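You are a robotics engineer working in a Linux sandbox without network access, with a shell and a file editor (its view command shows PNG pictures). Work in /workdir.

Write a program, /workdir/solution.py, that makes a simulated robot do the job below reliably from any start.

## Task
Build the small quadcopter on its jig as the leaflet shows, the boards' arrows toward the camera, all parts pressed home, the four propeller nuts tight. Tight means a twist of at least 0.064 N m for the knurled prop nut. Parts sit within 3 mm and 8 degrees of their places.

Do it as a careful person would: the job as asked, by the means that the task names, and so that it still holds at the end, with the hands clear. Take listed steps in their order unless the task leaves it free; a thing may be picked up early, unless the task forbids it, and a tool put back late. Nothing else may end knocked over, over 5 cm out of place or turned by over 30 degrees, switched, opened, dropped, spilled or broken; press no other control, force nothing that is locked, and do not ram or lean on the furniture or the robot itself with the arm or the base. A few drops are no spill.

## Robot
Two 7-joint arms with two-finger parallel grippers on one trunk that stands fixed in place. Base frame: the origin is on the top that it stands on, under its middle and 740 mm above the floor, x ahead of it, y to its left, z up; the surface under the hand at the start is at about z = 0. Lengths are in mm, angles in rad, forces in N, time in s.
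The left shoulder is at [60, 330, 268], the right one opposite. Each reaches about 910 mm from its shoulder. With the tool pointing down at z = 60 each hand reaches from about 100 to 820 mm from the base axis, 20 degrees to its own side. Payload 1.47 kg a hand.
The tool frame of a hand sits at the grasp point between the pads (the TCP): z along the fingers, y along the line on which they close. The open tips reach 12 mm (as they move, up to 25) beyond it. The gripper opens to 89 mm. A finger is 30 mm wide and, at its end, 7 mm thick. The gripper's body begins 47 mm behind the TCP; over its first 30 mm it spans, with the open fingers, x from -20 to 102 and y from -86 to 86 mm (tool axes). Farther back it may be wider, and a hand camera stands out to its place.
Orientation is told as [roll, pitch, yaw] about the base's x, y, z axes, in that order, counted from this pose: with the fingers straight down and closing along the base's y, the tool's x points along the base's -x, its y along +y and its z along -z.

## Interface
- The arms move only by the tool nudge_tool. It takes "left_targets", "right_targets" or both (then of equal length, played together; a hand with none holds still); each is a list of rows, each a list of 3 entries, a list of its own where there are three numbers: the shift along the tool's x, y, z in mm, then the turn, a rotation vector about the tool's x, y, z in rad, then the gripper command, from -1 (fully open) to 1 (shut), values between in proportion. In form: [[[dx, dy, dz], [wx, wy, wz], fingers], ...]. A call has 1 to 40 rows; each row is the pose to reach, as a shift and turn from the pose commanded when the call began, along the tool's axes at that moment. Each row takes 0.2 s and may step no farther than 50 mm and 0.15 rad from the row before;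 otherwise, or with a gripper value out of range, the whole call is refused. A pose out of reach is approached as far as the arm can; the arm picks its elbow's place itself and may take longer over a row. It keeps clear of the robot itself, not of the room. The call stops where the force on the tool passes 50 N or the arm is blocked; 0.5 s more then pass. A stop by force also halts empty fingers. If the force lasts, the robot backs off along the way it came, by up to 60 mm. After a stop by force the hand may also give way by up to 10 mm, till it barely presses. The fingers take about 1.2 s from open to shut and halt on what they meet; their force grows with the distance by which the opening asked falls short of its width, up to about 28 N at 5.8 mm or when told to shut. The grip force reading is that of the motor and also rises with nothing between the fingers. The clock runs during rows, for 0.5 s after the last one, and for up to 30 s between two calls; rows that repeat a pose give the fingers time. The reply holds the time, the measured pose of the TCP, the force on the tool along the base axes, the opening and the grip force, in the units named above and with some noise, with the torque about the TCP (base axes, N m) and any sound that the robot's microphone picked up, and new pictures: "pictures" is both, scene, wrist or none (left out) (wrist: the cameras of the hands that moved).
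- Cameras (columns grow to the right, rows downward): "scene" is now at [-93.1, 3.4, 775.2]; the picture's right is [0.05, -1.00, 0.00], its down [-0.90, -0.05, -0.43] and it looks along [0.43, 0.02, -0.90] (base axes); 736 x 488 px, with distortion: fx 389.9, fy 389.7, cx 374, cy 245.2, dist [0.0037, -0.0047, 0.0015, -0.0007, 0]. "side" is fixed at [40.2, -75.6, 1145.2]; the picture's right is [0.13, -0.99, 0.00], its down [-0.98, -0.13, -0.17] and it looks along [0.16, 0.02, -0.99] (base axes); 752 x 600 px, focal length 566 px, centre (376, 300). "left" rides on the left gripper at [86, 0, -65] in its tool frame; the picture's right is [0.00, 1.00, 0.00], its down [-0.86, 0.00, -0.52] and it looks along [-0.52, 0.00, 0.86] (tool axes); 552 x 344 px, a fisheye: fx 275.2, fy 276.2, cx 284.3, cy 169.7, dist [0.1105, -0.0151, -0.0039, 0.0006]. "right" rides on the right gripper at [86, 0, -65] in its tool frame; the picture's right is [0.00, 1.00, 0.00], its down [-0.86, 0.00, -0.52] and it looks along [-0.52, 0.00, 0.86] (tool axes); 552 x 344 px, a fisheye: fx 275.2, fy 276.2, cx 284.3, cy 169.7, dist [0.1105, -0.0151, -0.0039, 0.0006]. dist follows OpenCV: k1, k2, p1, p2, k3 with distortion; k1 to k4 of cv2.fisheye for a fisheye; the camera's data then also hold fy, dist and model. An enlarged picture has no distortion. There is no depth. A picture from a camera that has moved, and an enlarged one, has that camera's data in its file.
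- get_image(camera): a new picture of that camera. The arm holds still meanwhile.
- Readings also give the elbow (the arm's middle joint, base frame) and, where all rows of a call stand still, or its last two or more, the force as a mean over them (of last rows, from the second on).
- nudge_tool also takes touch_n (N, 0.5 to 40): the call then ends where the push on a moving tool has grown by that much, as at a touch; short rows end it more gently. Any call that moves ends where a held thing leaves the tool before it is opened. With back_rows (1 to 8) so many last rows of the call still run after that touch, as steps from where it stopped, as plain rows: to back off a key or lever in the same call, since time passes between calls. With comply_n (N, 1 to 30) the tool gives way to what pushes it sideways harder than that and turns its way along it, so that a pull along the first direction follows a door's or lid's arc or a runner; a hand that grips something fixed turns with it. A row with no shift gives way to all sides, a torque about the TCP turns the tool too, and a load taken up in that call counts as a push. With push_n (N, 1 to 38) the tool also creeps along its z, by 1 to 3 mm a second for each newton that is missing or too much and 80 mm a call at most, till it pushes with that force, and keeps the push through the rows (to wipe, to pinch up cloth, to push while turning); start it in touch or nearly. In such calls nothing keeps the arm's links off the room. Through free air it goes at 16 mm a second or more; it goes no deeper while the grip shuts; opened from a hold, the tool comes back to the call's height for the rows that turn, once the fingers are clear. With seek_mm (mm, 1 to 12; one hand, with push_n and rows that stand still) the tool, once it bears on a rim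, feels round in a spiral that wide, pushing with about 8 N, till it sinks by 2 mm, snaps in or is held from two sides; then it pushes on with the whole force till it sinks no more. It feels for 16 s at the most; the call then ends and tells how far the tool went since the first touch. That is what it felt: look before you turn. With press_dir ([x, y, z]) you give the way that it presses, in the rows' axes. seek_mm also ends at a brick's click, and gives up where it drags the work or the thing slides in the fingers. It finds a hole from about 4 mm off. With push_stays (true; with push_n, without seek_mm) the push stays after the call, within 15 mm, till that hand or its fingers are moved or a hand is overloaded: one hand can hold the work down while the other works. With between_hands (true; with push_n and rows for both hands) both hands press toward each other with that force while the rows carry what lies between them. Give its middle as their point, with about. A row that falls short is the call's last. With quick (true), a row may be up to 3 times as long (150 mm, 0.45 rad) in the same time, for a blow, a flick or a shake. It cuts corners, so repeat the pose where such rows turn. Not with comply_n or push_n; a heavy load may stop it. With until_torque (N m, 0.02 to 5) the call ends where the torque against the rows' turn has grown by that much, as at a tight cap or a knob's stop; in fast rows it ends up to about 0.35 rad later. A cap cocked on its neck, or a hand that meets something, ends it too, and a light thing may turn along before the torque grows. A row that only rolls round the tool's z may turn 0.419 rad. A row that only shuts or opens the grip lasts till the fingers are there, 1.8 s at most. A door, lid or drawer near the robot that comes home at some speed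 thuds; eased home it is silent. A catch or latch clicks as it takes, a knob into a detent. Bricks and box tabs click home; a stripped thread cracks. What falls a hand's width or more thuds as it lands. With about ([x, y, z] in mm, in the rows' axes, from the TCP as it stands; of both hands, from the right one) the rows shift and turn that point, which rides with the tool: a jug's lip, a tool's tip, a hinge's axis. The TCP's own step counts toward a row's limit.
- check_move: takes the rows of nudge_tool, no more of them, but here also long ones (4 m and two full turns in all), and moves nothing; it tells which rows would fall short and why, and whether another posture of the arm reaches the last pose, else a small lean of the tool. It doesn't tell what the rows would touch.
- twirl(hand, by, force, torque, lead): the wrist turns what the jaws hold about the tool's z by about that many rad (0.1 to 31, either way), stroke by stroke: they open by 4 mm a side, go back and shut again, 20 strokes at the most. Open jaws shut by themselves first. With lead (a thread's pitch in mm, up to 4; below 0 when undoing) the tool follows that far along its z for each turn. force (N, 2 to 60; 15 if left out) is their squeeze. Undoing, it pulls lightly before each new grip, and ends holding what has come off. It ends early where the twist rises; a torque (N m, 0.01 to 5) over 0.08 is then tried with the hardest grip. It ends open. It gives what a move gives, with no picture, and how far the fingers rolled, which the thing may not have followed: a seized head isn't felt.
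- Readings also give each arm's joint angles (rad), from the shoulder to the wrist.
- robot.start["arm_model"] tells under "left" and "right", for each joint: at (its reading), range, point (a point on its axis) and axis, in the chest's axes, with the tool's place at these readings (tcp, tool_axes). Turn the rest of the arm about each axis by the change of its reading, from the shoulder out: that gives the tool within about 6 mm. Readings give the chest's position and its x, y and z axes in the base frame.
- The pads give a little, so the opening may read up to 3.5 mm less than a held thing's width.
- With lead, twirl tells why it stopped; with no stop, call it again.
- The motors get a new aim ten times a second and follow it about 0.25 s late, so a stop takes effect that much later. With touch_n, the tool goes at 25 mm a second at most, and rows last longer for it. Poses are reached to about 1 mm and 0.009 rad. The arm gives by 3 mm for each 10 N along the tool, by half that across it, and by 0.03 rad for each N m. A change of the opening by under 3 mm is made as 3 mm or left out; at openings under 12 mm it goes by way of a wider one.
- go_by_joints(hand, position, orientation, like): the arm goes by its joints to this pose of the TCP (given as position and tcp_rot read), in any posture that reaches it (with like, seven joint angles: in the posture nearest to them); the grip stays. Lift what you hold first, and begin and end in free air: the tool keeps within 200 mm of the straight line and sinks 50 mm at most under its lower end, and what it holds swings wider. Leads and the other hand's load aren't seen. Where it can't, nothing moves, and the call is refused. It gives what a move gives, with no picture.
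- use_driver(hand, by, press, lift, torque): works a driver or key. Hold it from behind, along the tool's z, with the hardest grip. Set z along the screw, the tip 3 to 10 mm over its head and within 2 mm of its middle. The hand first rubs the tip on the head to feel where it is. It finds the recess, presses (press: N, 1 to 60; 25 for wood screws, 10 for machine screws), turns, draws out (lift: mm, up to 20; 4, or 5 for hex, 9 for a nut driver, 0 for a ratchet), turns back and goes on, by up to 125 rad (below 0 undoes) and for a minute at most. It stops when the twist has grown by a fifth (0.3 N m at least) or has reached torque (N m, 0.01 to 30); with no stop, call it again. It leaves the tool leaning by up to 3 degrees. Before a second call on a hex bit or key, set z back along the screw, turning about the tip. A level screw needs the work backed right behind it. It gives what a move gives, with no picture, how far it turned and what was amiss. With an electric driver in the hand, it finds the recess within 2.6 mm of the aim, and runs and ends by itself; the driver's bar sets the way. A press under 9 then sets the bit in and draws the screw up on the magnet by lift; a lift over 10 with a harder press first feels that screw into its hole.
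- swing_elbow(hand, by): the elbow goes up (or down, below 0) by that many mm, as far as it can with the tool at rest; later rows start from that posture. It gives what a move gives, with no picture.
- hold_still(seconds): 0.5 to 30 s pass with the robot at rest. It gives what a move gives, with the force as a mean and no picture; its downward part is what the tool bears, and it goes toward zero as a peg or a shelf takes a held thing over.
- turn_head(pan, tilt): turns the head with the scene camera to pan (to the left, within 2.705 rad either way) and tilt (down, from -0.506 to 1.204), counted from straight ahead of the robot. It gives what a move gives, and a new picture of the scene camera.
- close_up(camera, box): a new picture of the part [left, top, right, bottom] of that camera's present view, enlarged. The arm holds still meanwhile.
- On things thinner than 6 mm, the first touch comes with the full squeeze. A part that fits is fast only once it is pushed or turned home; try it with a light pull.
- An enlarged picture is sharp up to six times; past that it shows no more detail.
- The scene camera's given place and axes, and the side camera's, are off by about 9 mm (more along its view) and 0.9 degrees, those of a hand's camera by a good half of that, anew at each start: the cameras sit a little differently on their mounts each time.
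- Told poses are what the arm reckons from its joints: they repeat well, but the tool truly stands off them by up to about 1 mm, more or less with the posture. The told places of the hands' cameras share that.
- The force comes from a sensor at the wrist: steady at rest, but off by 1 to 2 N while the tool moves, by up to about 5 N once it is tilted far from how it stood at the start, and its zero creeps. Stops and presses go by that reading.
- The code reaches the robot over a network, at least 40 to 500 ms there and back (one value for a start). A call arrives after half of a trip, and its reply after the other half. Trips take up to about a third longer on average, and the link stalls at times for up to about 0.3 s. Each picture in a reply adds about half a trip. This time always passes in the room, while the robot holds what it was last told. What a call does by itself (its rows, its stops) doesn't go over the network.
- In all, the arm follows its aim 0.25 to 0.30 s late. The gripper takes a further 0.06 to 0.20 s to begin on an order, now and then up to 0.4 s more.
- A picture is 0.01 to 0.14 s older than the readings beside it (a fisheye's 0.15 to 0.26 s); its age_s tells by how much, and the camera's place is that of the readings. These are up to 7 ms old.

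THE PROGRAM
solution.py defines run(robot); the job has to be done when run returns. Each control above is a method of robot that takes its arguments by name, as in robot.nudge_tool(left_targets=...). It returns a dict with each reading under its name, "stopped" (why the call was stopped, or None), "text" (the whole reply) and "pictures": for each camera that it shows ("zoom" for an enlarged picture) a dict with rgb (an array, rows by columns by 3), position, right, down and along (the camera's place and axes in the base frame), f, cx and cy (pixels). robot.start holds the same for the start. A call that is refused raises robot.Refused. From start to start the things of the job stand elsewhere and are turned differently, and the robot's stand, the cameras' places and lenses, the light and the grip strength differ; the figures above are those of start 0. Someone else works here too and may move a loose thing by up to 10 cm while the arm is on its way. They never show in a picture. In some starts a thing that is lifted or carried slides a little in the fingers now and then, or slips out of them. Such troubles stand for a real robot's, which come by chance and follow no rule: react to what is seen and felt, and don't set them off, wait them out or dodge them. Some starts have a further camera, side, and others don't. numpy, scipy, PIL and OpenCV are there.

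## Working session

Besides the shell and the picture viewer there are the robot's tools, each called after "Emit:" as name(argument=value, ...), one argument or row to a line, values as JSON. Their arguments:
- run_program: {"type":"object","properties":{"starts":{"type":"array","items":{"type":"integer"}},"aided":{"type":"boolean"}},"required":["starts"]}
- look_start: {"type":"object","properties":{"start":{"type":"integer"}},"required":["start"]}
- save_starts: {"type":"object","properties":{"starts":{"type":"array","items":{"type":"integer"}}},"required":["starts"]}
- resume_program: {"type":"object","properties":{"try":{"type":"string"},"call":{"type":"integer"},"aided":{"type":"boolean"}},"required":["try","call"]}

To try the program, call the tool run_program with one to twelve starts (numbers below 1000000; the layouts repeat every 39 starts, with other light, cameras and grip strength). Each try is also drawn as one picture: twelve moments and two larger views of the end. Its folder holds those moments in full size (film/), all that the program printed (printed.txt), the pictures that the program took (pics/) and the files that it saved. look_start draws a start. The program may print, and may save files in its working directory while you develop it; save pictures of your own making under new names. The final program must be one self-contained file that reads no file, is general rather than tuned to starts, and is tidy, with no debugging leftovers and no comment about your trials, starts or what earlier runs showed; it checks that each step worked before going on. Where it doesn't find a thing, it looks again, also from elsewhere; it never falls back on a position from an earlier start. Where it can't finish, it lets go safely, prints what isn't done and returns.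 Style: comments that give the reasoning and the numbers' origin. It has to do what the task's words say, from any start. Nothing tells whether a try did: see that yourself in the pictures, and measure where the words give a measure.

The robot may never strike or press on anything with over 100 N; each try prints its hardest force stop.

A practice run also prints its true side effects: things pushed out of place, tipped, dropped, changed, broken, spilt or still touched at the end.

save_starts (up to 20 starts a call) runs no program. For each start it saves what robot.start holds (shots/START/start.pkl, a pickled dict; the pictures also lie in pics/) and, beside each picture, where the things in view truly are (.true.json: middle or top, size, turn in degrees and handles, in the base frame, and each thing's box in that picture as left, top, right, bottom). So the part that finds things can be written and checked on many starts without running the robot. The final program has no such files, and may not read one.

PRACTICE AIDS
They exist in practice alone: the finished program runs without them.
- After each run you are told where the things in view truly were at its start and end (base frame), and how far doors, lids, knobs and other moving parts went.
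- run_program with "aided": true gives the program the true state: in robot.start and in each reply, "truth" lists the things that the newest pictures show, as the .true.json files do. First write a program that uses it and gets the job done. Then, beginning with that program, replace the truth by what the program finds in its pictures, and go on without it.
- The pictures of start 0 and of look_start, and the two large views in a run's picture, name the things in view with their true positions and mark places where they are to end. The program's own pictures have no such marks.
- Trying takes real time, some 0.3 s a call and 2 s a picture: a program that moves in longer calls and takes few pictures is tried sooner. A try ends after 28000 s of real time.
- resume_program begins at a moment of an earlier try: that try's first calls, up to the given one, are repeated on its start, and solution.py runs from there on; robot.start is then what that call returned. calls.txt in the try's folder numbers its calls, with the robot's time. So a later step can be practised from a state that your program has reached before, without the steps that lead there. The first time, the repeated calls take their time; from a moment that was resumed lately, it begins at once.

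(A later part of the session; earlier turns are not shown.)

```bash
cd /workdir; cat src/40_models.py src/45_finding.py
```

```text
# ---------------------------------------------------------------------------------------------
# The kit, as measured in enlarged pictures. The frame's origin is the middle of its top face,
# x toward the camera's pocket. A part's origin is the middle of its underside, as it is mounted.
# ---------------------------------------------------------------------------------------------

MOTORS = [(60.0 * a, 66.0 * b) for a, b in CORNERS]
STACK_PINS = [(15.25 * a, 15.25 * b) for a, b in CORNERS]
STANDOFFS = (40.0, 0.0), (-40.0, 0.0)
FRAME_HEIGHT = 21.4                 # of the frame's top face above the table
PEG_HEIGHT = 15.4                   # of the propellers on their rack


def frame_shape():
    shape = [box(23.7, 23.7, 0, 7, (66, 0), 1.08, "tbsh"),              # camera pocket
             box(16.7, 22.7, 0, 7, (-60, 0), 1.08, "tbsh"),             # receiver pocket
             cylinder(13.5, 0, 13.2, (-88, 0), 8, "bs"),                # antenna socket
             cylinder(12.66, 12.2, 14, (-88, 0), 9.45, "th")]
    for at in MOTORS:
        shape += [cylinder(31, -3, 0, at, edges="t"), cylinder(23, 3, 14.3, at, edges="ts"),
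                  cylinder(20, 13.3, 16, at, edges="t"), cylinder(5, 16, 32.5, at, edges="s"),
                  cylinder(3, 32, 34, at, edges="t")]
    for at in STACK_PINS:
        shape += [cylinder(6, 0, 2.4, at, edges="t"), cylinder(3, 2.4, 31.5, at, edges="s"),
                  cylinder(1.6, 31, 33, at, edges="t")]
    for at in STANDOFFS:
        shape += [cylinder(7.5, 0, 36.2, at), cylinder(5, 36.2, 42.5, at, edges="s"),
                  cylinder(3, 42, 44, at, edges="t")]
    return shape


def jig_shape():
    """The frame's plates and the jig under them. They only serve as obstacles."""
    shape = [box(156, 168, -FRAME_HEIGHT, -13), box(24, 212, -FRAME_HEIGHT, -13),
             box(180, 29, -4, 0, (-9, 0)), box(42, 42, -4, 0)]
    shape += [box(178, 15, -4, 0).moved(turn(z=np.arctan2(y, x))) for x, y in MOTORS[:2]]
    return shape + [cylinder(31, -13, 0, at) for at in MOTORS]


def board_shape():
    shape = [box(38, 38, 3.9, 5.4, edges="t")]
    return shape + [cylinder(7.5, 0, 9, at, 3.7, "th") for at in STACK_PINS]


def guard_shape():
    """The wall flares toward its upper rim."""
    shape = [cylinder(86, 0, 26, bore=82.3, edges="b"), cylinder(88.3, 26, 30, bore=86, edges="th"),
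             cylinder(82.5, 0, 0.1, bore=82.3, edges="h"), cylinder(28.6, 0, 12, bore=24.1, edges="tbh")]
    spoke = box(27, 3.75, 0, 3, (27.7, 0), edges="t")
    return shape + [spoke.moved(turn(z=i * np.pi / 2)) for i in range(4)]


def ring_of(radius, z, count=12):
    angle = (np.arange(count) + 0.5) * 2 * np.pi / count
    return np.c_[radius * np.cos(angle), radius * np.sin(angle), np.full(count, z)]


def grid_of(xs, ys, zs):
    return np.array(list(itertools.product(xs, ys, zs)), float)


class Kind:
    """A kind of part.

    colours: names of colours, each with the points where it shows; the first is the plainest.
    rests: the poses in which it may lie, the usual one first.
    period: the turn about the vertical after which it then looks the same; 0 if it is round.
    sides: (turn about its z, width, height of the fingertips) for each way to close the fingers on it.
    press: (opening, height) of the fingertips that press it till it snaps in, if it does.
    """

    def __init__(self, name, shape, colours, period, sides, press=None, rests=(np.eye(4),)):
        self.name, self.shape, self.colours, self.rests, self.period = name, shape, colours, rests, period
        self.sides, self.press = sides, press
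        self.cloud = cloud_of(shape)
        self.middle = (self.cloud.min(0) + self.cloud.max(0)) / 2
        self.radius = np.hypot(*((self.cloud - self.middle) @ rests[0][:2, :3].T).T).max()


def all_round(ways, width, tips, first=0.0):
    return [(first + way * 2 * np.pi / ways, width, tips) for way in range(ways)]


def board(name, colour):
    """The colour shows best along the edges, between the grommets."""
    spots = np.vstack([grid_of((-17.5, 17.5), (-9, -5, 5, 9), [5.4]),
                       grid_of((-9, -5, 5, 9), (-17.5, 17.5), [5.4])])
    return Kind(name, board_shape(), {colour: spots}, np.pi / 2, all_round(4, 38, 1.2))


def propeller(colour):
    """The twisted blades have no fixed outline, so only the hub's edges are looked for."""
    shape = [cylinder(13.7, 0, 8.5, bore=5.6, edges="bs"), cylinder(12.7, 8.5, 9, bore=5.6, edges="th"),
             box(31, 12, 1, 8, (22.5, 0), edges=""), box(31, 12, 1, 8, (-22.5, 0), edges="")]
    spots = np.vstack([grid_of((-33, -27, -21, -15, 15, 21, 27, 33), [0], [4.5]), ring_of(4.7, 9, 4)])
    return Kind(colour + " propeller", shape, {colour: spots}, np.pi, all_round(2, 13.7, 1.0),
                rests=[shift(z=PEG_HEIGHT), np.eye(4)])


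FRAME, JIG = frame_shape(), jig_shape()
ON_ITS_SIDE = turn(y=np.pi / 2)

BOARDS = board("speed control board", "green"), board("flight control board", "blue"), board("video board", "purple")
PROPELLERS = ORANGE_PROPELLER, TEAL_PROPELLER = propeller("orange"), propeller("teal")
CAMERA = Kind(
    "camera",
    [box(19, 19, 0, 20.6)]
    + placed([cylinder(12, 9.5, 17.5), cylinder(10, 17, 18.5, edges="t")], shift(z=13.5) @ ON_ITS_SIDE),
    {"red": grid_of((-6, 0, 6), (-6, 0, 6), [20.6])},
    2 * np.pi, all_round(2, 19, 10.0), press=(0, 20.6))
RECEIVER = Kind(
    "receiver",
    [box(12, 18, 0, 18)],
    {"pale": grid_of([-4], (-6, 0, 6), (5, 10, 15))},
    np.pi, all_round(2, 18, 9.0), press=(0, 18), rests=[shift(z=6) @ ON_ITS_SIDE, np.eye(4)])
ANTENNA = Kind(
    "antenna",
    [cylinder(6.5, 0.5, 14.6, edges="bs"), cylinder(12, 15.2, 26.8), cylinder(4, 26.8, 51, edges="s"),
     cylinder(16.6, 53.1, 63.3), cylinder(10.6, 50.5, 66, edges="t")],
    {"green": grid_of([-7], (-4, 0, 4), (55, 58, 61)), "black": grid_of([-3], (-2.5, 2.5), (19, 23))},
    2 * np.pi, all_round(24, 16.6, 50.0), press=(0, 66),
    rests=[shift(z=z) @ turn(y=np.radians(angle)) for z, angle in ((4.6, 86), (3.4, 75), (13, 94), (13, 86))])
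GUARD = Kind(
    "guard",
    guard_shape(),
    {"dark": np.vstack([ring_of(43.5, 30), ring_of(13.2, 12, 8)])},
    np.pi / 2, all_round(24, 28.6, 4.0), press=(0, 3))         # the fingers shut on its hub, over the spokes
NUT = Kind(
    "nut",
    [cylinder(16.3, 3, 14, bore=5.6, edges="tbsh"), cylinder(10, 0, 14, bore=5.6, edges="h")],
    {"pale": ring_of(5.5, 14, 8)},
    0, all_round(24, 16.3, 3.0))
DECK = Kind(
    "deck",
    [box(98.2, 36, 0, 3.5), box(66, 36, 3.5, 14, wall=1.55, edges="tbsh")]
    + [cylinder(8, 0, 3.5, at, 5.9, "h") for at in STANDOFFS],
    {"yellow": np.vstack([grid_of((-27, -9, 9, 27), (-17, 17), [13.5]), grid_of((-32, 32), (-8, 8), [13.5])])},
    np.pi, all_round(2, 36, 1.5) + all_round(2, 66, 5.0, np.pi / 2),
    press=(27, 14))                                             # one fingertip on each wall of its pocket
BATTERY = Kind(
    "battery",
    [box(60, 30, 0, 22.9, edges="bs"), box(58.7, 30, 22, 23, edges="t"), box(48.9, 29.9, 22, 23, edges="t")],
    {"pale": grid_of((-20, -10, 0, 10, 20), (-10, 10), [23]), "dark": grid_of((-27, 27), (-9, 0, 9), [23])},
    np.pi, all_round(2, 30, 13.0) + all_round(2, 60, 13.0, np.pi / 2), press=(0, 23))
KINDS = (*BOARDS, *PROPELLERS, CAMERA, RECEIVER, ANTENNA, GUARD, NUT, DECK, BATTERY)

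LEAFLET = placed([box(414, 295, -3, 0, (0, 147.5), edges="t")], turn(z=np.pi / 2) @ turn(x=np.pi / 3))


class Seat:
    """Where a part belongs on the frame.

    guide: the height of the pins, shaft or pocket that lead it there.
    ways: into how many equal turns about its z it fits there alike, counted from angle.
    push: the force with which it is led down in the fingers.
    let_go: how far above its place it may be when they open.
    rest: how far above its place it then stands. A catch holds it 1.4 mm up till it is pressed.
    aside: how far along the frame from its middle it is pressed.
    """

    def __init__(self, kind, at, height, guide, ways, angle=0.0, push=14, let_go=3.0, rest=0.0, aside=0.0):
        self.kind, self.entry, self.push, self.let_go, self.aside = kind, guide - height, push, let_go, aside
        self.rest = 1.4 if kind.press else rest
        self.poses = [shift(*at, height) @ turn(z=angle + i * 2 * np.pi / ways) for i in range(ways)]
        self.name = f"{kind.name} at x {at[0]:.0f}, y {at[1]:.0f} of the frame"


# The leaflet's steps in their order. It shows the guards' spokes along the diagonals, the blades
# across the frame, and teal propellers front left and rear right.
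SEATS = [
    *(Seat(kind, (0, 0), 2.4 + 9 * i, 33, 1) for i, kind in enumerate(BOARDS)),
    # Over the receiver's middle the shut fingers would graze the rear standoff.
    Seat(RECEIVER, (-60, 0), 0, 7, 2, aside=-4),
    Seat(CAMERA, (66, 0), 0, 7, 1),
    # The antenna hangs in slanted fingers, where a harder push would swing it.
    Seat(ANTENNA, (-88, 0), 0, 14, 24, push=8),
    # A guard that is pushed over its motor's edge cocks and wedges; let go there, it slides down.
    *(Seat(GUARD, at, 0, 16, 4, np.pi / 4, push=4, let_go=16.5) for at in MOTORS),
    *(Seat(TEAL_PROPELLER if x * y > 0 else ORANGE_PROPELLER, (x, y), 16, 34, 2, np.pi / 2) for x, y in MOTORS),
    # A nut drops onto its thread six turns above its place.
    *(Seat(NUT, at, 25, 34, 24, push=10, let_go=8.2, rest=4.8) for at in MOTORS),
    Seat(DECK, (0, 0), 36.2, 44, 2),
    Seat(BATTERY, (0, 0), 39.7, 50.2, 2),
]


class Part:
    """One part, at a pose; merit tells how well it matched there."""

    def __init__(self, kind, pose, merit=1.0):
        self.kind, self.pose, self.merit = kind, pose, merit
        self.measured = False               # whether the pose comes from close views

    def centre(self):
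        return carry(self.pose, self.kind.middle)

    def shape(self):
        return placed(self.kind.shape, self.pose)

    def cloud(self):
        return carry(self.pose, self.kind.cloud)


# ---------------------------------------------------------------------------------------------
# Finding things: colour tells where to look, the edges tell whether it is there.
# ---------------------------------------------------------------------------------------------

def blobs(view, tint, size, level, most=14):
    """Where patches of a colour, about size mm across, lie at that height; the clearest first."""
    sigma = size / 3 * view.scale(view.on_level(view.size / 2, level))
    shrink = max(1, int(sigma / 2))
    mask = cv2.blur(view.tint(tint).astype(np.float32), (shrink, shrink))[::shrink, ::shrink]
    inner, outer = (cv2.GaussianBlur(mask, (0, 0), k * sigma / shrink) for k in (1, 2))
    standing_out = inner - outer
    peaks = np.argwhere((standing_out == ndimage.maximum_filter(standing_out, 7)) & (standing_out > 0.03))
    peaks = peaks[np.argsort(-standing_out[tuple(peaks.T)])][:most]
    return view.on_level(shrink * peaks[:, ::-1], level)


def colour_share(view, kind, pose):
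    """How fully a part at this pose shows its colours; three of four spots count as all."""
    return np.prod([min(1.0, 1.3 * view.lookup(view.tint(colour), carry(pose, spots)).mean())
                    for colour, spots in kind.colours.items()])


def headings(kind, step):
    """Turns that move a part's rim by step mm, over one period."""
    count = max(1, int(kind.period * kind.radius / step))
    return np.arange(count) * kind.period / count


def match(view, kind, poses, reach, grain):
    """The best of these poses, slid by up to reach mm, with its merit from edges and colour."""
    found = [(score * (0.25 + 0.75 * colour_share(view, kind, pose)), pose)
             for score, pose in search(view, kind.shape, poses, reach, grain)]
    return max(found, key=lambda entry: entry[0], default=(0.0, poses[0]))


def swivelled(kind, pose, angles):
    """The pose turned about the vertical through the part's middle."""
    middle = shift(*carry(pose, kind.middle))
    return [middle @ turn(z=angle) @ inverse(middle) @ pose for angle in angles]


def locate(view, kind, poses, reach):
    """(merit, pose) of a part that lies within reach of one of these poses, in two rounds."""
    pose = match(view, kind, poses, reach, 0.6)[1]
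    angles = np.arange(-4, 5) * 0.5 / kind.radius if kind.period else [0]
    return match(view, kind, swivelled(kind, pose, angles), 2.0, 0.3)


def sightings(view, kind, wanted):
    """Parts of a kind that a view may show, at the places that wanted lets pass."""
    grain = max(0.7, 1.0 / view.scale(view.on_level(view.size / 2, 0)))
    (colour, marks), found = next(iter(kind.colours.items())), []
    for rest in kind.rests:
        spots = carry(rest, marks)
        middle, size = spots.mean(0), np.sort(np.ptp(spots[:, :2], axis=0)).mean() + 6
        places = blobs(view, colour, size, middle[2])
        for place in places[wanted(places)]:
            poses = [shift(*place) @ turn(z=angle) @ shift(*-middle) @ rest for angle in headings(kind, 4.0)]
            merit, pose = match(view, kind, poses, 3 + 0.3 * size, grain)
            # The first rest is the usual one; another has to fit clearly better.
            found.append(Part(kind, pose, merit if rest is kind.rests[0] else 0.9 * merit))
    return found


def find_frame(view):
    """(merit, pose) of the frame. Two of its red motor caps, side by side, propose a pose.

    From afar its two ends look alike, so the pose is given with x toward the robot.
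    """
    best = 0.0, None
    caps = blobs(view, "red", 22, FRAME_HEIGHT + 16)
    for (first, second), i in itertools.product(itertools.permutations(caps, 2), range(4)):
        a, b = np.array(MOTORS[i - 1]), np.array(MOTORS[i])
        if abs(np.linalg.norm(second - first) - np.linalg.norm(b - a)) > 6:
            continue
        angle = np.arctan2(*(second - first)[1::-1]) - np.arctan2(*(b - a)[::-1])
        pose = shift(*(first + second) / 2) @ turn(z=angle) @ shift(*-(a + b) / 2, -16)
        if view.lookup(view.tint("red"), carry(pose, np.c_[MOTORS, np.full(4, 16)])).sum() >= 3:
            best = max([best] + search(view, FRAME, [pose], 5, 1.0), key=lambda entry: entry[0])
    merit, pose = best
    return merit, (pose if pose is None or pose[0, 0] < 0 else pose @ turn(z=np.pi))


def find_leaflet(view, frame):
    """The leaflet's pose. It stands about 200 mm behind the frame and faces it."""
    poses = [frame @ shift(-200, 0, -FRAME_HEIGHT) @ turn(z=angle) for angle in np.radians(np.arange(-20, 21))]
    found = search(view, LEAFLET, poses, 100, 2.0 * max(1.0, 0.5 / view.scale(poses[0][:3, 3])))
    return found[0][1] if found and found[0][0] > 0.3 else poses[20]


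def arrow_turn(view, pose):
    """(clearness, turn) that brings a board's x along its white arrow.

    The arrow spans from (8, +-6) to (17, 0). Each row and column of the pattern sums to
    nothing, so only slanted edges score, and chips and glare do not.
    """
    spots = grid_of(np.arange(8.5, 17.1, 0.5), np.arange(-6, 6.1, 0.5), [5.8])
    pattern = 1.0 * (np.abs(spots[:, 1]) < (17 - spots[:, 0]) * 6 / 9).reshape(18, -1)
    pattern -= pattern.mean(0)
    pattern -= pattern.mean(1)[:, None]
    colours = np.array([view.sample(view.project(carry(pose @ turn(z=i * np.pi / 2), spots))) for i in range(4)])
    light = np.log(colours.min(2) + 10)
    light = np.maximum(light, np.median(light))                # dark chips count as plain board
    scores = light @ pattern.ravel() / np.sum(pattern ** 2)
    return scores.max() - max(0.0, np.sort(scores)[-2]), turn(z=scores.argmax() * np.pi / 2)


def led_turn(view, pose):
    """(clearness, pose) of a lying receiver, turned so that its z leaves the face with the LED."""
    middle = shift(*RECEIVER.middle)
    best = 0.0, pose
    for i in range(4):
        turned = pose @ middle @ turn(x=i * np.pi / 2) @ inverse(middle)
        if unit(view.eye - turned[:3, 3]) @ turned[:3, 2] > 0.2:
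            colours = view.sample(view.project(carry(turned, grid_of(range(-4, 5), range(-7, 8), [18.3]))))
            green = np.log((colours[:, 1] + 5) / (colours[:, ::2].mean(1) + 5))
            best = max(best, (np.sort(green)[-5] - np.median(green), turned), key=lambda entry: entry[0])
    return best


def along_blades(view, kind, pose):
    """A propeller's pose, turned to where its colour lies round the hub."""
    angles = np.radians(np.arange(-30, 31))
    radii = np.r_[-34:-11, 12:35]
    points = np.stack([np.outer(np.cos(angles), radii), np.outer(np.sin(angles), radii),
                       np.full((len(angles), len(radii)), 4.5)], -1)
    weight = view.lookup(view.tint(*kind.colours), carry(pose, points)).sum(1)
    return pose @ turn(z=weight @ angles / max(1, weight.sum()))


def overlap(first, second):
    """Whether two sightings claim the same spot. The antenna alone may lie on another part."""
    apart = np.linalg.norm(first.centre() - second.centre())
    if apart > first.kind.radius + second.kind.radius or (first.kind is ANTENNA) != (second.kind is ANTENNA):
        return False
    if first.kind is second.kind and apart < 0.7 * first.kind.radius:
        return True
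    for one, other in ((first, second), (second, first)):
        footprint = cv2.convexHull(other.cloud()[:, :2].astype(np.float32))
        if cv2.pointPolygonTest(footprint, tuple(one.centre()[:2]), True) > -4:
            return True
    return False


def measure(part, views):
    """Refines a loose part's pose from close views. Tells whether it is known well enough now."""
    kind, view = part.kind, views[-1]
    if kind is ANTENNA:
        # It may lie with an end on something; two views tell its height and slope.
        head = kind.colours["green"].mean(0)
        level = shift(*carry(part.pose, head)) @ turn(z=np.arctan2(part.pose[1, 2], part.pose[0, 2]))
        fits = []
        for rest in kind.rests:
            start = level @ shift(*-carry(rest, head)[:2], -level[2, 3]) @ rest
            pose = locate(view, kind, swivelled(kind, start, np.arange(-3, 4) * 0.07), 10)[1]
            fits.append(refine(views, kind.shape, pose, (0.5, 3, 3, 0.05, 0.08, 0.001) * np.array([6, 1, 1, 1, 1, 1]),
                               pose @ shift(z=33), reaches=(3, 2, 1.5, 1, 0.6, 0.4)))
        fit = max(fits, key=lambda fit: fit.share)
        part.pose = fit.pose
        return len(views) > 1 and fit.share > 0.5
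    pose = locate(view, kind, swivelled(kind, part.pose, np.arange(-2, 3) * 2.5 / kind.radius), 4)[1]
    fit = refine([view], kind.shape, pose, (2, 2, 0.3, 0.003, 0.003, 0.05 if kind.period else 0.001))
    part.pose = fit.pose
    if fit.share < 0.55:
        return False
    if kind in PROPELLERS:
        part.pose = along_blades(view, kind, along_blades(view, kind, part.pose))
    if kind in BOARDS:
        clearness, quarter = arrow_turn(view, part.pose)
        part.pose = part.pose @ quarter
        return clearness > 0.15
    if kind is RECEIVER:
        clearness, part.pose = led_turn(view, part.pose)
        return clearness > 0.1
    return True


def hand_eye(shots, shape, frame):
    """The hand camera's error and the frame's pose that agree best with (tool pose, picture) shots."""
    def mount(error):
        return HAND_CAMERA @ as_pose(error) @ inverse(HAND_CAMERA)

    def mismatch(unknowns):
        pose = as_pose([*unknowns[6:9], 0, 0, unknowns[9]])
        # The camera is told to within about 4 mm and 0.01 rad; the table is the base's level.
        terms = [unknowns[:6] / [4, 4, 4, 0.01, 0.01, 0.01], [(unknowns[8] - FRAME_HEIGHT) / 0.2]]
        for tool, in_camera, weights in sights:
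            seen = tool @ mount(unknowns[:6]) @ in_camera
            terms.append(weights @ np.r_[(seen - pose)[:3, 3], as_step(seen @ inverse(pose))[3:]])
        return np.concatenate(terms)

    unknowns = np.r_[np.zeros(6), frame[:2, 3], FRAME_HEIGHT, heading(frame)]
    for reach, turns, lifts in ((35, range(-4, 5, 2), (-6, -2, 2, 6)), (4, (-1, 0, 1), (-2, 0, 2)), *[(0, (), ())] * 2):
        frame, sights = as_pose([*unknowns[6:9], 0, 0, unknowns[9]]), []
        for tool, picture in shots:
            camera = tool @ mount(unknowns[:6])
            view, start = View(picture, camera @ inverse(tool)), frame
            if reach:
                poses = [shift(z=z) @ frame @ turn(z=np.radians(angle)) for angle in turns for z in lifts]
                start = search(view, shape, poses, reach, 1.0 if reach > 10 else 0.5)[0][1]
            fit = refine([view], shape, start, (4, 4, 4, 0.02, 0.02, 0.03), reaches=(2, 1.5, 1, 0.7, 0.5, 0.5))
            if fit.share > 0.35:
                # The arm's own pose is good to about 0.4 mm and 0.002 rad.
                spread = np.linalg.inv(fit.info + 1e-6 * np.eye(6)) + np.diag([0.4] * 3 + [0.002] * 3) ** 2
                sights.append((tool, inverse(camera) @ fit.pose, np.linalg.inv(np.linalg.cholesky(spread))))
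        unknowns = least_squares(mismatch, unknowns, loss="soft_l1", f_scale=2.0).x
    if len(sights) < 3:
        raise Trouble("the frame cannot be measured")
    frame, error = as_pose([*unknowns[6:9], 0, 0, unknowns[9]]), mount(unknowns[:6])
    # These close views also tell the frame's front from its rear.
    views = [View(picture, tool @ error @ inverse(tool)) for tool, picture in shots]
    return error, max(frame, frame @ turn(z=np.pi),
                      key=lambda pose: sum(search(view, shape, [pose], 1)[0][0] for view in views))
```

```bash
cd /workdir; cat src/50_arm.py src/55_room.py src/58_moving.py
```

```text
# ---------------------------------------------------------------------------------------------
# The arms.
# ---------------------------------------------------------------------------------------------

FULL_OPENING = 89.0
FINGER_HALF_WIDTH = 16.0
HAND_CAMERA = shift(86, 0, -65)                     # its place in the tool frame
HAND_CAMERA_AXIS = np.array([-0.517, 0.0, 0.856])


class Trouble(Exception):
    """A step did not go as planned and has to be tried anew."""


class Hopeless(Exception):
    """A step cannot be done."""


def tip_reach(opening):
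    """How far the tips reach beyond the TCP; measured by touching the table."""
    return np.interp(opening, [0, 16, 28, 40, 55, 70, 89], [24.3, 25.2, 25.1, 24.2, 22.4, 18.7, 12.2])


def finger_shape(opening, closed=None):
    """The fingers with their links, and the room they pass in closing; measured in pictures."""
    closed = opening if closed is None else closed
    tip, shape = tip_reach(closed), []
    for side in (1, -1):
        for width, thickness, back, front in ((32, 7, 41, 0), (20, 13.7, 48, 10.5)):
            inner, outer = closed / 2, opening / 2 + thickness
            shape.append(box(width, outer - inner, tip - back, tip - front, (0, side * (inner + outer) / 2)))
        shape.append(rod((0, side * (opening / 2 + 10), tip - 51), (0, side * (opening / 2 + 43), tip - 70), 14))
    return shape


@functools.lru_cache(None)
def hand_model(opening, closed):
    """The hand up to the wrist, as solids and as points."""
    fingers = finger_shape(opening, closed)
    body = [box(55, 104, -100, -47, (3.5, 0)), box(76, 104, -155, -100), box(26, 60, -121, -82, (-46, 0)),
            box(76, 34, -100, -64, (69, 0)), cylinder(96, -290, -155)]
    return fingers + body, np.vstack([cloud_of(fingers, 5), cloud_of(body, 16)])


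class Kinematics:
    """The arm model that the robot tells, used to choose postures."""

    def __init__(self, model, chest):
        self.at, self.limits = np.array(model["at"]), np.array(model["range"])
        self.points = np.array(model["point"]) + chest
        self.axes = unit(np.array(model["axis"]))
        self.tool = shift(*(np.array(model["tcp"]) + chest))
        self.tool[:3, :3] = Rotation.from_matrix(np.array(model["tool_axes"]).T).as_matrix()
        self.base = self.points[0] * [1, 1, 0]

    def forward(self, q):
        """The tool's pose, and a point on each joint's axis with that axis."""
        chain, points, axes = np.eye(4), [], []
        for point, axis, angle in zip(self.points, self.axes, q - self.at):
            points.append(chain[:3, :3] @ point + chain[:3, 3])
            axes.append(chain[:3, :3] @ axis)
            joint = turn(*(axis * angle))
            joint[:3, 3] = point - joint[:3, :3] @ point
            chain = chain @ joint
        return chain @ self.tool, np.array(points), np.array(axes)

    def _solve(self, pose, swivel):
        """Joint angles for a pose with the elbow up and the third joint at swivel, or None."""
        x, y, _ = pose[:3, 3] - 200 * pose[:3, 2] - self.base
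        q = np.array([np.arctan2(y, x) * self.axes[0, 2] - swivel, 0.2, swivel, 2.1, 0, 1.0, 0])
        q[6] = as_step(inverse(self.forward(q)[0]) @ pose)[5] * np.sign(self.axes[6] @ self.tool[:3, 2])
        free = [0, 1, 3, 4, 5, 6]
        for _ in range(30):
            now, points, axes = self.forward(q)
            error = np.r_[(pose - now)[:3, 3] / 300, cv2.Rodrigues(pose[:3, :3] @ now[:3, :3].T)[0].ravel()]
            if np.abs(error).max() < 2e-3:
                q[[0, 4, 6]] = wrap(q[[0, 4, 6]])
                return q
            slopes = np.vstack([np.cross(axes, now[:3, 3] - points).T / 300, axes.T])[:, free]
            step = slopes.T @ np.linalg.solve(slopes @ slopes.T + 1e-4 * np.eye(6), error)
            q[free] += step / max(1.0, np.abs(step).max() / 0.4)
        return None

    def posture(self, pose):
        """Joint angles for a pose, off the joints' ends and with a bent elbow, or None.

        Near the base the elbow folds fully; swinging it aside gains some room there.
        """
        spare = np.array([0.1, 0.1, 0.1, 0.01, 0.1, 0.1, 0.2])
        for swivel in (0.0, 0.4, -0.4, 0.8, -0.8):
            q = self._solve(pose, swivel)
            if q is None or q[3] < 0.75 or abs(q[6]) > self.limits[6, 1] - spare[6]:
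                return None
            if np.all(q > self.limits[:, 0] + spare) and np.all(q < self.limits[:, 1] - spare):
                return q
        return None


class Arm:
    """One arm with its gripper and hand camera."""

    def __init__(self, robot, side):
        self.robot, self.side = robot, side
        self.kin = Kinematics(robot.start["arm_model"][side], np.array(robot.start["chest position"]))
        self.lens = robot.start["pictures"][side]
        self.mount = np.eye(4)              # error of the told camera, in the tool frame
        self.frame = None                   # the frame's pose as this arm measures it
        self.wood = WOOD_RATIOS
        self.note(robot.start)
        self.aim = self.pose                # the commanded pose, which rows count from
        self.opening = self.width           # the commanded opening

    def note(self, reply):
        self.reply = reply
        self.pose = shift(*reply[self.side + "_position"])
        self.pose[:3, :3] = Rotation.from_euler("xyz", reply[self.side + "_tcp_rot"]).as_matrix()
        self.pose = self.pose @ FINGERS_DOWN
        self.q = np.array(reply[self.side + "_joint angles"])
        self.width = reply[self.side + "_grip_width"]
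        self.squeeze = reply[self.side + "_gripper_force"]
        self.force = np.array(reply[self.side + "_ft_force"])
        self.twist = reply[self.side + "_wrist_torque"][2]
        return reply

    def _rows(self, poses, pace):
        """Rows along straight lines through the poses, at most pace mm and 0.14 rad apart."""
        rows, last, back = [], self.aim, inverse(self.aim)
        grip = float(np.clip(1 - 2 * self.opening / FULL_OPENING, -1, 1))
        for pose in poses:
            step = as_step(inverse(last) @ pose)
            count = int(max(1, np.ceil(np.linalg.norm(step[:3]) / pace), np.ceil(np.linalg.norm(step[3:]) / 0.14)))
            count = min(count, 40 // len(poses))
            for i in range(1, count + 1):
                row = as_step(back @ last @ as_pose(step * i / count))
                rows.append([row[:3].tolist(), row[3:].tolist(), grip])
            last = pose
        return {self.side + "_targets": rows}

    def can_glide(self, pose):
        return "fall short" not in self.robot.check_move(**self._rows([pose], 1000))["text"]

    def _arrived(self, pose):
        """Tells whether a move reached the pose, and works out what is commanded now.

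        A stop leaves that on the move's line. An arm that presses stands off it, by up to 0.7 mm
        for each newton; one that is off without pressing has fallen short and stays where it is.
        """
        line, way = (pose - self.aim)[:3, 3], (self.pose - self.aim)[:3, 3]
        if self.reply["stopped"]:
            pose = self.aim @ as_pose(as_step(inverse(self.aim) @ pose) * (way @ line) / max(line @ line, 1.0))
        off = as_step(inverse(pose) @ self.pose)
        give = 0.0 if self.reply["stopped"] else np.linalg.norm(self.force)
        near = np.linalg.norm(off[:3]) < 3 + 0.8 * give and np.linalg.norm(off[3:]) < 0.03 + 0.003 * give
        self.aim = pose if near else self.pose
        return near and not self.reply["stopped"]

    def glide(self, *poses, opening=None, pace=45.0, **options):
        """Moves in straight lines. Tells whether the last pose was reached."""
        if opening is not None:
            self.opening = opening
        self.note(self.robot.nudge_tool(**self._rows(poses, pace), **options))
        return self._arrived(poses[-1])

    def set_opening(self, opening):
        self.glide(self.aim, opening=opening)
        return self.width

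    def lowest(self):
        """The height of the fingers' lowest corner."""
        return carry(self.aim, hand_model(round(self.opening), round(self.opening))[1])[:, 2].min()

    def heard_snap(self):
        return "heard: snap" in self.reply["text"]

    def twirl(self, **options):
        """Turns what is between the fingers. Tells whether its twist ended that."""
        self.note(self.robot.twirl(hand=self.side, **options))
        self.aim, self.opening = self.pose, self.width
        return "twist" in (self.reply["stopped"] or "")

    def swing(self, pose, q):
        """Goes by the joints into posture q. Tells whether it got there."""
        angles = Rotation.from_matrix((pose @ FINGERS_DOWN)[:3, :3]).as_euler("xyz")
        try:
            self.note(self.robot.go_by_joints(hand=self.side, position=pose[:3, 3].tolist(),
                                              orientation=angles.tolist(), like=q.tolist()))
        except self.robot.Refused:
            return False
        return self._arrived(pose)

    def photo(self, point, radius):
        """An enlarged picture from the hand camera of what lies within radius of a point."""
        lens = self.lens
        ray = carry(inverse(self.pose @ self.mount @ HAND_CAMERA), point)
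        ray = np.array([ray[1], ray @ np.cross(HAND_CAMERA_AXIS, [0, 1, 0]), ray @ HAND_CAMERA_AXIS])
        angle = np.arctan2(np.hypot(*ray[:2]), ray[2])
        bent = angle * (1 + sum(k * angle ** (2 * i + 2) for i, k in enumerate(lens["dist"])))
        middle = np.array([lens["cx"], lens["cy"]]) + lens["f"] * bent * unit(ray[:2])
        size = np.array(lens["rgb"].shape[1::-1])
        half = np.clip(lens["f"] * np.arctan(radius / np.linalg.norm(ray)), 26, size[1] / 2 - 1)
        middle = np.clip(middle, half, size - half)
        reply = self.robot.close_up(camera=self.side, box=np.r_[middle - half, middle + half].tolist())
        return reply["pictures"]["zoom"]

    def view(self, point, radius):
        """The same as a View, with the camera's error taken out and the fingers as screens."""
        return View(self.photo(point, radius), self.pose @ self.mount @ inverse(self.pose),
                    placed(finger_shape(self.width + 1), self.pose), self.wood)


# ---------------------------------------------------------------------------------------------
# What stands where, and how near a hand would come to it.
# ---------------------------------------------------------------------------------------------

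# In a close view true parts match with 0.5 to 0.9, from the head with 0.4 and more.
# Chance likenesses seldom reach 0.45.
LEAST_MERIT, FAIR_MERIT, SURE_MERIT = 0.3, 0.42, 0.55
TALLEST_LOOSE = 32          # a guard
TALLEST_NEAR = 90           # the boxes by the leaflet (80) and the finished quadcopter (88)

# The workplace round the jig, x toward the robot and y to its right. The table's edge lies 395 mm
# before the jig and the wall as far behind it. The neighbouring places begin 450 mm to its left
# and 570 mm to its right, and their charts, 260 mm tall, a little farther out.
WORKPLACE = np.array([[-320, -460], [390, 560]])
BOUNDS = [box(200, 4000, 0, 2000, (-480, 0)), box(500, 1000, 0, 275, (-200, -1045)),
          box(400, 1000, 0, 275, (-300, 1085))]


class Room:
    """The jig's surroundings. place is the frame's rough pose with x toward the robot."""

    def __init__(self, place, leaflet, bases):
        self.frame = place
        self.table = place @ shift(z=-FRAME_HEIGHT)
        self.loose = []                     # Parts on the table
        self.mounted = []                   # Parts on the frame, in the frame's own axes
        self.rack = {}                      # solids under the propellers that were seen on pegs
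        self.leaflet = placed(LEAFLET, leaflet)
        self.robot = [box(60, 44, 0, 330)]  # the head's post, and the arms up to their shoulders
        self.plinths = [box(50, 36, 0, 268)]  # what of it surely blocks the sight
        for base in bases:
            self.plinths += [cylinder(126, 0, 10, base[:2]), cylinder(90, 0, 200, base[:2])]
            self.robot += [cylinder(130, 0, 200, base[:2]), cylinder(200, 200, 340, base[:2])]
        self.tall = self.leaflet + self.robot + placed(BOUNDS, self.table)
        self.fixed_cloud = cloud_of(FRAME + JIG)
        self.overviews, self.last_sight = [], None

    def add(self, part):
        self.loose.append(part)
        if part.kind in PROPELLERS and part.pose[2, 3] > PEG_HEIGHT - 3 and part.merit > 0.5:
            self.rack[tuple(np.rint(part.pose[:2, 3] / 25))] = cylinder(92, 0, 8.5, part.pose[:2, 3])

    def assembly(self):
        """The frame with what is mounted, in its own axes."""
        return FRAME + [solid for part in self.mounted for solid in part.shape()]

    def on_table(self, points):
        """Which points lie where a part of the kit could."""
        local = carry(inverse(self.table), points)[:, :2]
        inside = np.all((local > WORKPLACE[0]) & (local < WORKPLACE[1]), axis=1)
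        solids = self.robot + placed(JIG[:1], self.frame)
        return inside & (np.min([solid.distance(points * [1, 1, 0] + [0, 0, 4]) for solid in solids], axis=0) > 5)

    def table_points(self, pitch):
        points = carry(self.table, grid_of(*(np.arange(*span, pitch) for span in WORKPLACE.T), [0]))
        return points[self.on_table(points)]

    def needed(self, kind):
        return sum(seat.kind is kind for seat in SEATS) - sum(part.kind is kind for part in self.mounted)

    def wanting(self):
        """The kinds of which fewer have been seen for sure than are still needed."""
        return [kind for kind in KINDS
                if sum(part.kind is kind and part.merit > SURE_MERIT for part in self.loose) < self.needed(kind)]

    def likely(self):
        """The loose parts, without the doubtful sightings that exceed the number still needed."""
        return [part for part in self.loose if part.merit > SURE_MERIT or self.needed(part.kind) > sum(
            other.kind is part.kind and other.merit > part.merit for other in self.loose)]

    def cloud_near(self, point, without=()):
        """Points on all low things that a hand at this point could meet."""
        clouds = [carry(self.frame, cloud) for cloud in [self.fixed_cloud] + [p.cloud() for p in self.mounted]]
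        clouds += [part.cloud() for part in self.likely() if part not in without]
        clouds += [cloud_of([solid], 5) for solid in self.rack.values()]
        points = np.vstack(clouds)
        # The hand widens upward, so tall things count from farther off.
        return points[np.hypot(*(points - point)[:, :2].T) < 70 + 2.5 * points[:, 2]]

    def masked(self, view):
        """Where a view shows the quadcopter, its jig, the leaflet or the robot."""
        return view.covered(placed(self.assembly() + JIG, self.frame) + self.leaflet + self.plinths + view.screens, 1)

    @staticmethod
    def bare(view):
        return cv2.morphologyEx(view.tint("wood").astype(np.uint8), cv2.MORPH_CLOSE, np.ones((5, 5))) > 0

    def known(self, view):
        """Where a view shows bare table, the rack or a loose part that has been found."""
        solids = [solid for part in self.likely() for solid in part.shape()]
        return self.bare(view) | view.covered(solids + list(self.rack.values()), 3)

    def sight(self, view):
        """A view with the masks of where it shows nothing unknown, and where it is blocked."""
        fixed = view.covered(placed(self.assembly() + JIG, self.frame) + self.leaflet, 3)
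        return view, self.known(view) | fixed, view.covered(view.screens, 2)

    def seen_free(self, points):
        """Which points a camera has looked through. For low ones the newest sight decides."""
        free = np.zeros(len(points), bool)
        for view, clear, _ in self.overviews:
            free |= view.lookup(clear, points)
        if self.last_sight:
            view, clear, hidden = self.last_sight
            free &= ~view.lookup(~hidden, points) | (points[:, 2] > TALLEST_LOOSE)
            free |= view.lookup(clear & ~hidden, points)
        return free

    def gap_to_tall(self, points):
        return min(solid.distance(points).min() for solid in self.tall)

    def clearance(self, points):
        """How far these points of a hand and its load are from all that they could meet in passing."""
        return min(points[:, 2].min() - TALLEST_NEAR + 5, self.gap_to_tall(points))

    def risk(self, tool, opening, closed, cloud):
        """What it costs to have the hand at this pose among the points of cloud; inf: it would hit."""
        solids, points = hand_model(opening, closed)
        points, cloud = carry(tool, points), carry(inverse(tool), cloud)
        near = np.inf
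        if points[:, 2].min() < 0:
            return np.inf
        for solid in solids:
            close = cloud[np.abs(cloud[:, 2] - solid.pose[2, 3]) < np.linalg.norm(solid.half) + 10]
            near = min(near, solid.distance(close).min(initial=np.inf))
            if near < 0.6:
                return np.inf
        far = self.gap_to_tall(points)
        if far < 6:
            return np.inf
        unseen = ~self.seen_free(points[points[:, 2] < TALLEST_NEAR])
        return 10 * np.exp(-near / 2.5) + 10 * np.exp(-far / 15) + 0.25 * unseen.sum()


# ---------------------------------------------------------------------------------------------
# Getting about. One arm works at a time, while the other waits aside.
# ---------------------------------------------------------------------------------------------

ARM_CHANGE_COST = 4


class Mover:
    def __init__(self, robot):
        self.arms = [Arm(robot, "left"), Arm(robot, "right")]
        self.active = None                  # the arm that is not parked
        self.room = None                    # known after the first look round
        self.failed = []                    # (arm, tool pose) that turned out not to work

    @staticmethod
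    def parking(arm):
        """A pose high up beside the robot, out of the head's sight and the other arm's way."""
        side = np.sign(arm.kin.base[1])
        return shift(*(arm.kin.base + [-34, 430 * side, 400])) @ turn(z=0.05 * side) @ FINGERS_DOWN

    def use(self, arm):
        """Makes this the working arm (or none) and parks the other."""
        if self.active not in (None, arm):
            self.travel(self.active, self.parking(self.active))
        self.active = arm

    @staticmethod
    def hand_points(arm, load=None):
        """Points on the hand and on its load, in the tool frame."""
        points = hand_model(10 * int(arm.opening / 10 + 1), 20)[1][::2]
        return points if load is None else np.vstack([points, load[::4]])

    def lifted(self, arm, tool, load=None):
        """The pose above this one at which hand and load pass over all low things."""
        lowest = carry(tool, self.hand_points(arm, load))[:, 2].min()
        return shift(z=max(0.0, TALLEST_NEAR + 13 - lowest)) @ tool

    def workable(self, arm, tool):
        """Whether the arm can take this pose and rise from it."""
        for other, pose in self.failed:
            if (other is arm and np.linalg.norm((pose - tool)[:2, 3]) < 30
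                    and np.linalg.norm(as_step(inverse(pose) @ tool)[3:]) < 0.5):
                return False
        return all(arm.kin.posture(pose) is not None for pose in (tool, self.lifted(arm, tool)))

    def arm_cost(self, arm, tool):
        """Changing arms and long turns take time; the ends of the reach and the other arm cramp it."""
        cost = 0.3 * abs(wrap(heading(tool) - heading(arm.aim))) if arm is self.active else ARM_CHANGE_COST
        for other in self.arms:
            reach = np.hypot(*(tool[:3, 3] - other.kin.base)[:2])
            cost += max(0, 250 - reach) / 20 + max(0, reach - 620) / 25 if other is arm else max(0, 260 - reach) / 8
        return cost

    @staticmethod
    def routes(arm, goal):
        """Ways to a goal as lists of poses: the direct one, then ever higher ones, also drawn in."""
        def drawn_in(pose):
            out = (pose[:3, 3] - arm.kin.base) * [1, 1, 0]
            return shift(*(380 * unit(out) - out)) @ pose

        yield [goal]
        for height in (190, 260, 340, 410):
            first, last = (shift(z=max(0.0, height - pose[2, 3])) @ pose for pose in (arm.aim, goal))
            yield from ([last, goal], [first, goal], [first, last, goal], [first, drawn_in(first), last, goal],
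                        [first, drawn_in(last), last, goal], [first, drawn_in(first), drawn_in(last), last, goal])

    def legs(self, arm, route, points, least):
        """(pose, posture) for each leg of a route, or None if it passes nearer to something than least.

        Short and upright legs go in a straight line and have no posture; the others go by the joints.
        """
        legs, here, now = [], arm.aim, arm.q
        shares = np.linspace(0.06, 0.94, 12)
        for pose in route:
            way, step, q = (pose - here)[:3, 3], as_step(inverse(here) @ pose), arm.kin.posture(pose)
            if q is None:
                return None
            straight = np.linalg.norm(way[:2]) < 70 and np.linalg.norm(step[3:]) < 0.3 and abs(q[6] - now[6]) < 1.5
            passed = (here @ as_pose(share * step) if straight else arm.kin.forward(now + share * (q - now))[0]
                      for share in shares)
            if any(self.room.clearance(carry(tool, points)) < least for tool in passed):
                return None
            if np.abs(step).max() > 1e-3:
                legs.append((pose, None if straight else q))
            here, now = pose, q
        return legs

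    def travel(self, arm, goal, load=None):
        """Lifts the hand and brings it to a pose in free air."""
        start = self.lifted(arm, arm.aim, load)
        if start[2, 3] > arm.aim[2, 3] + 6 and not arm.glide(start, pace=30):
            raise Trouble(f"the {arm.side} hand was stopped on its way up")
        points = self.hand_points(arm, load)
        # Where start or goal lie close to something, the way need not keep farther off than they do.
        least = min([8] + [self.room.clearance(carry(pose, points)) - 3 for pose in (arm.aim, goal)])
        plans = (self.legs(arm, route, points, least) for route in self.routes(arm, goal))
        for legs in itertools.islice((legs for legs in plans if legs is not None), 3):
            if all(arm.glide(pose) if q is None else arm.swing(pose, q) for pose, q in legs):
                return
            if arm.reply["stopped"]:
                break
        self.failed.append((arm, goal))
        raise Trouble(f"the {arm.side} hand did not get through")
```

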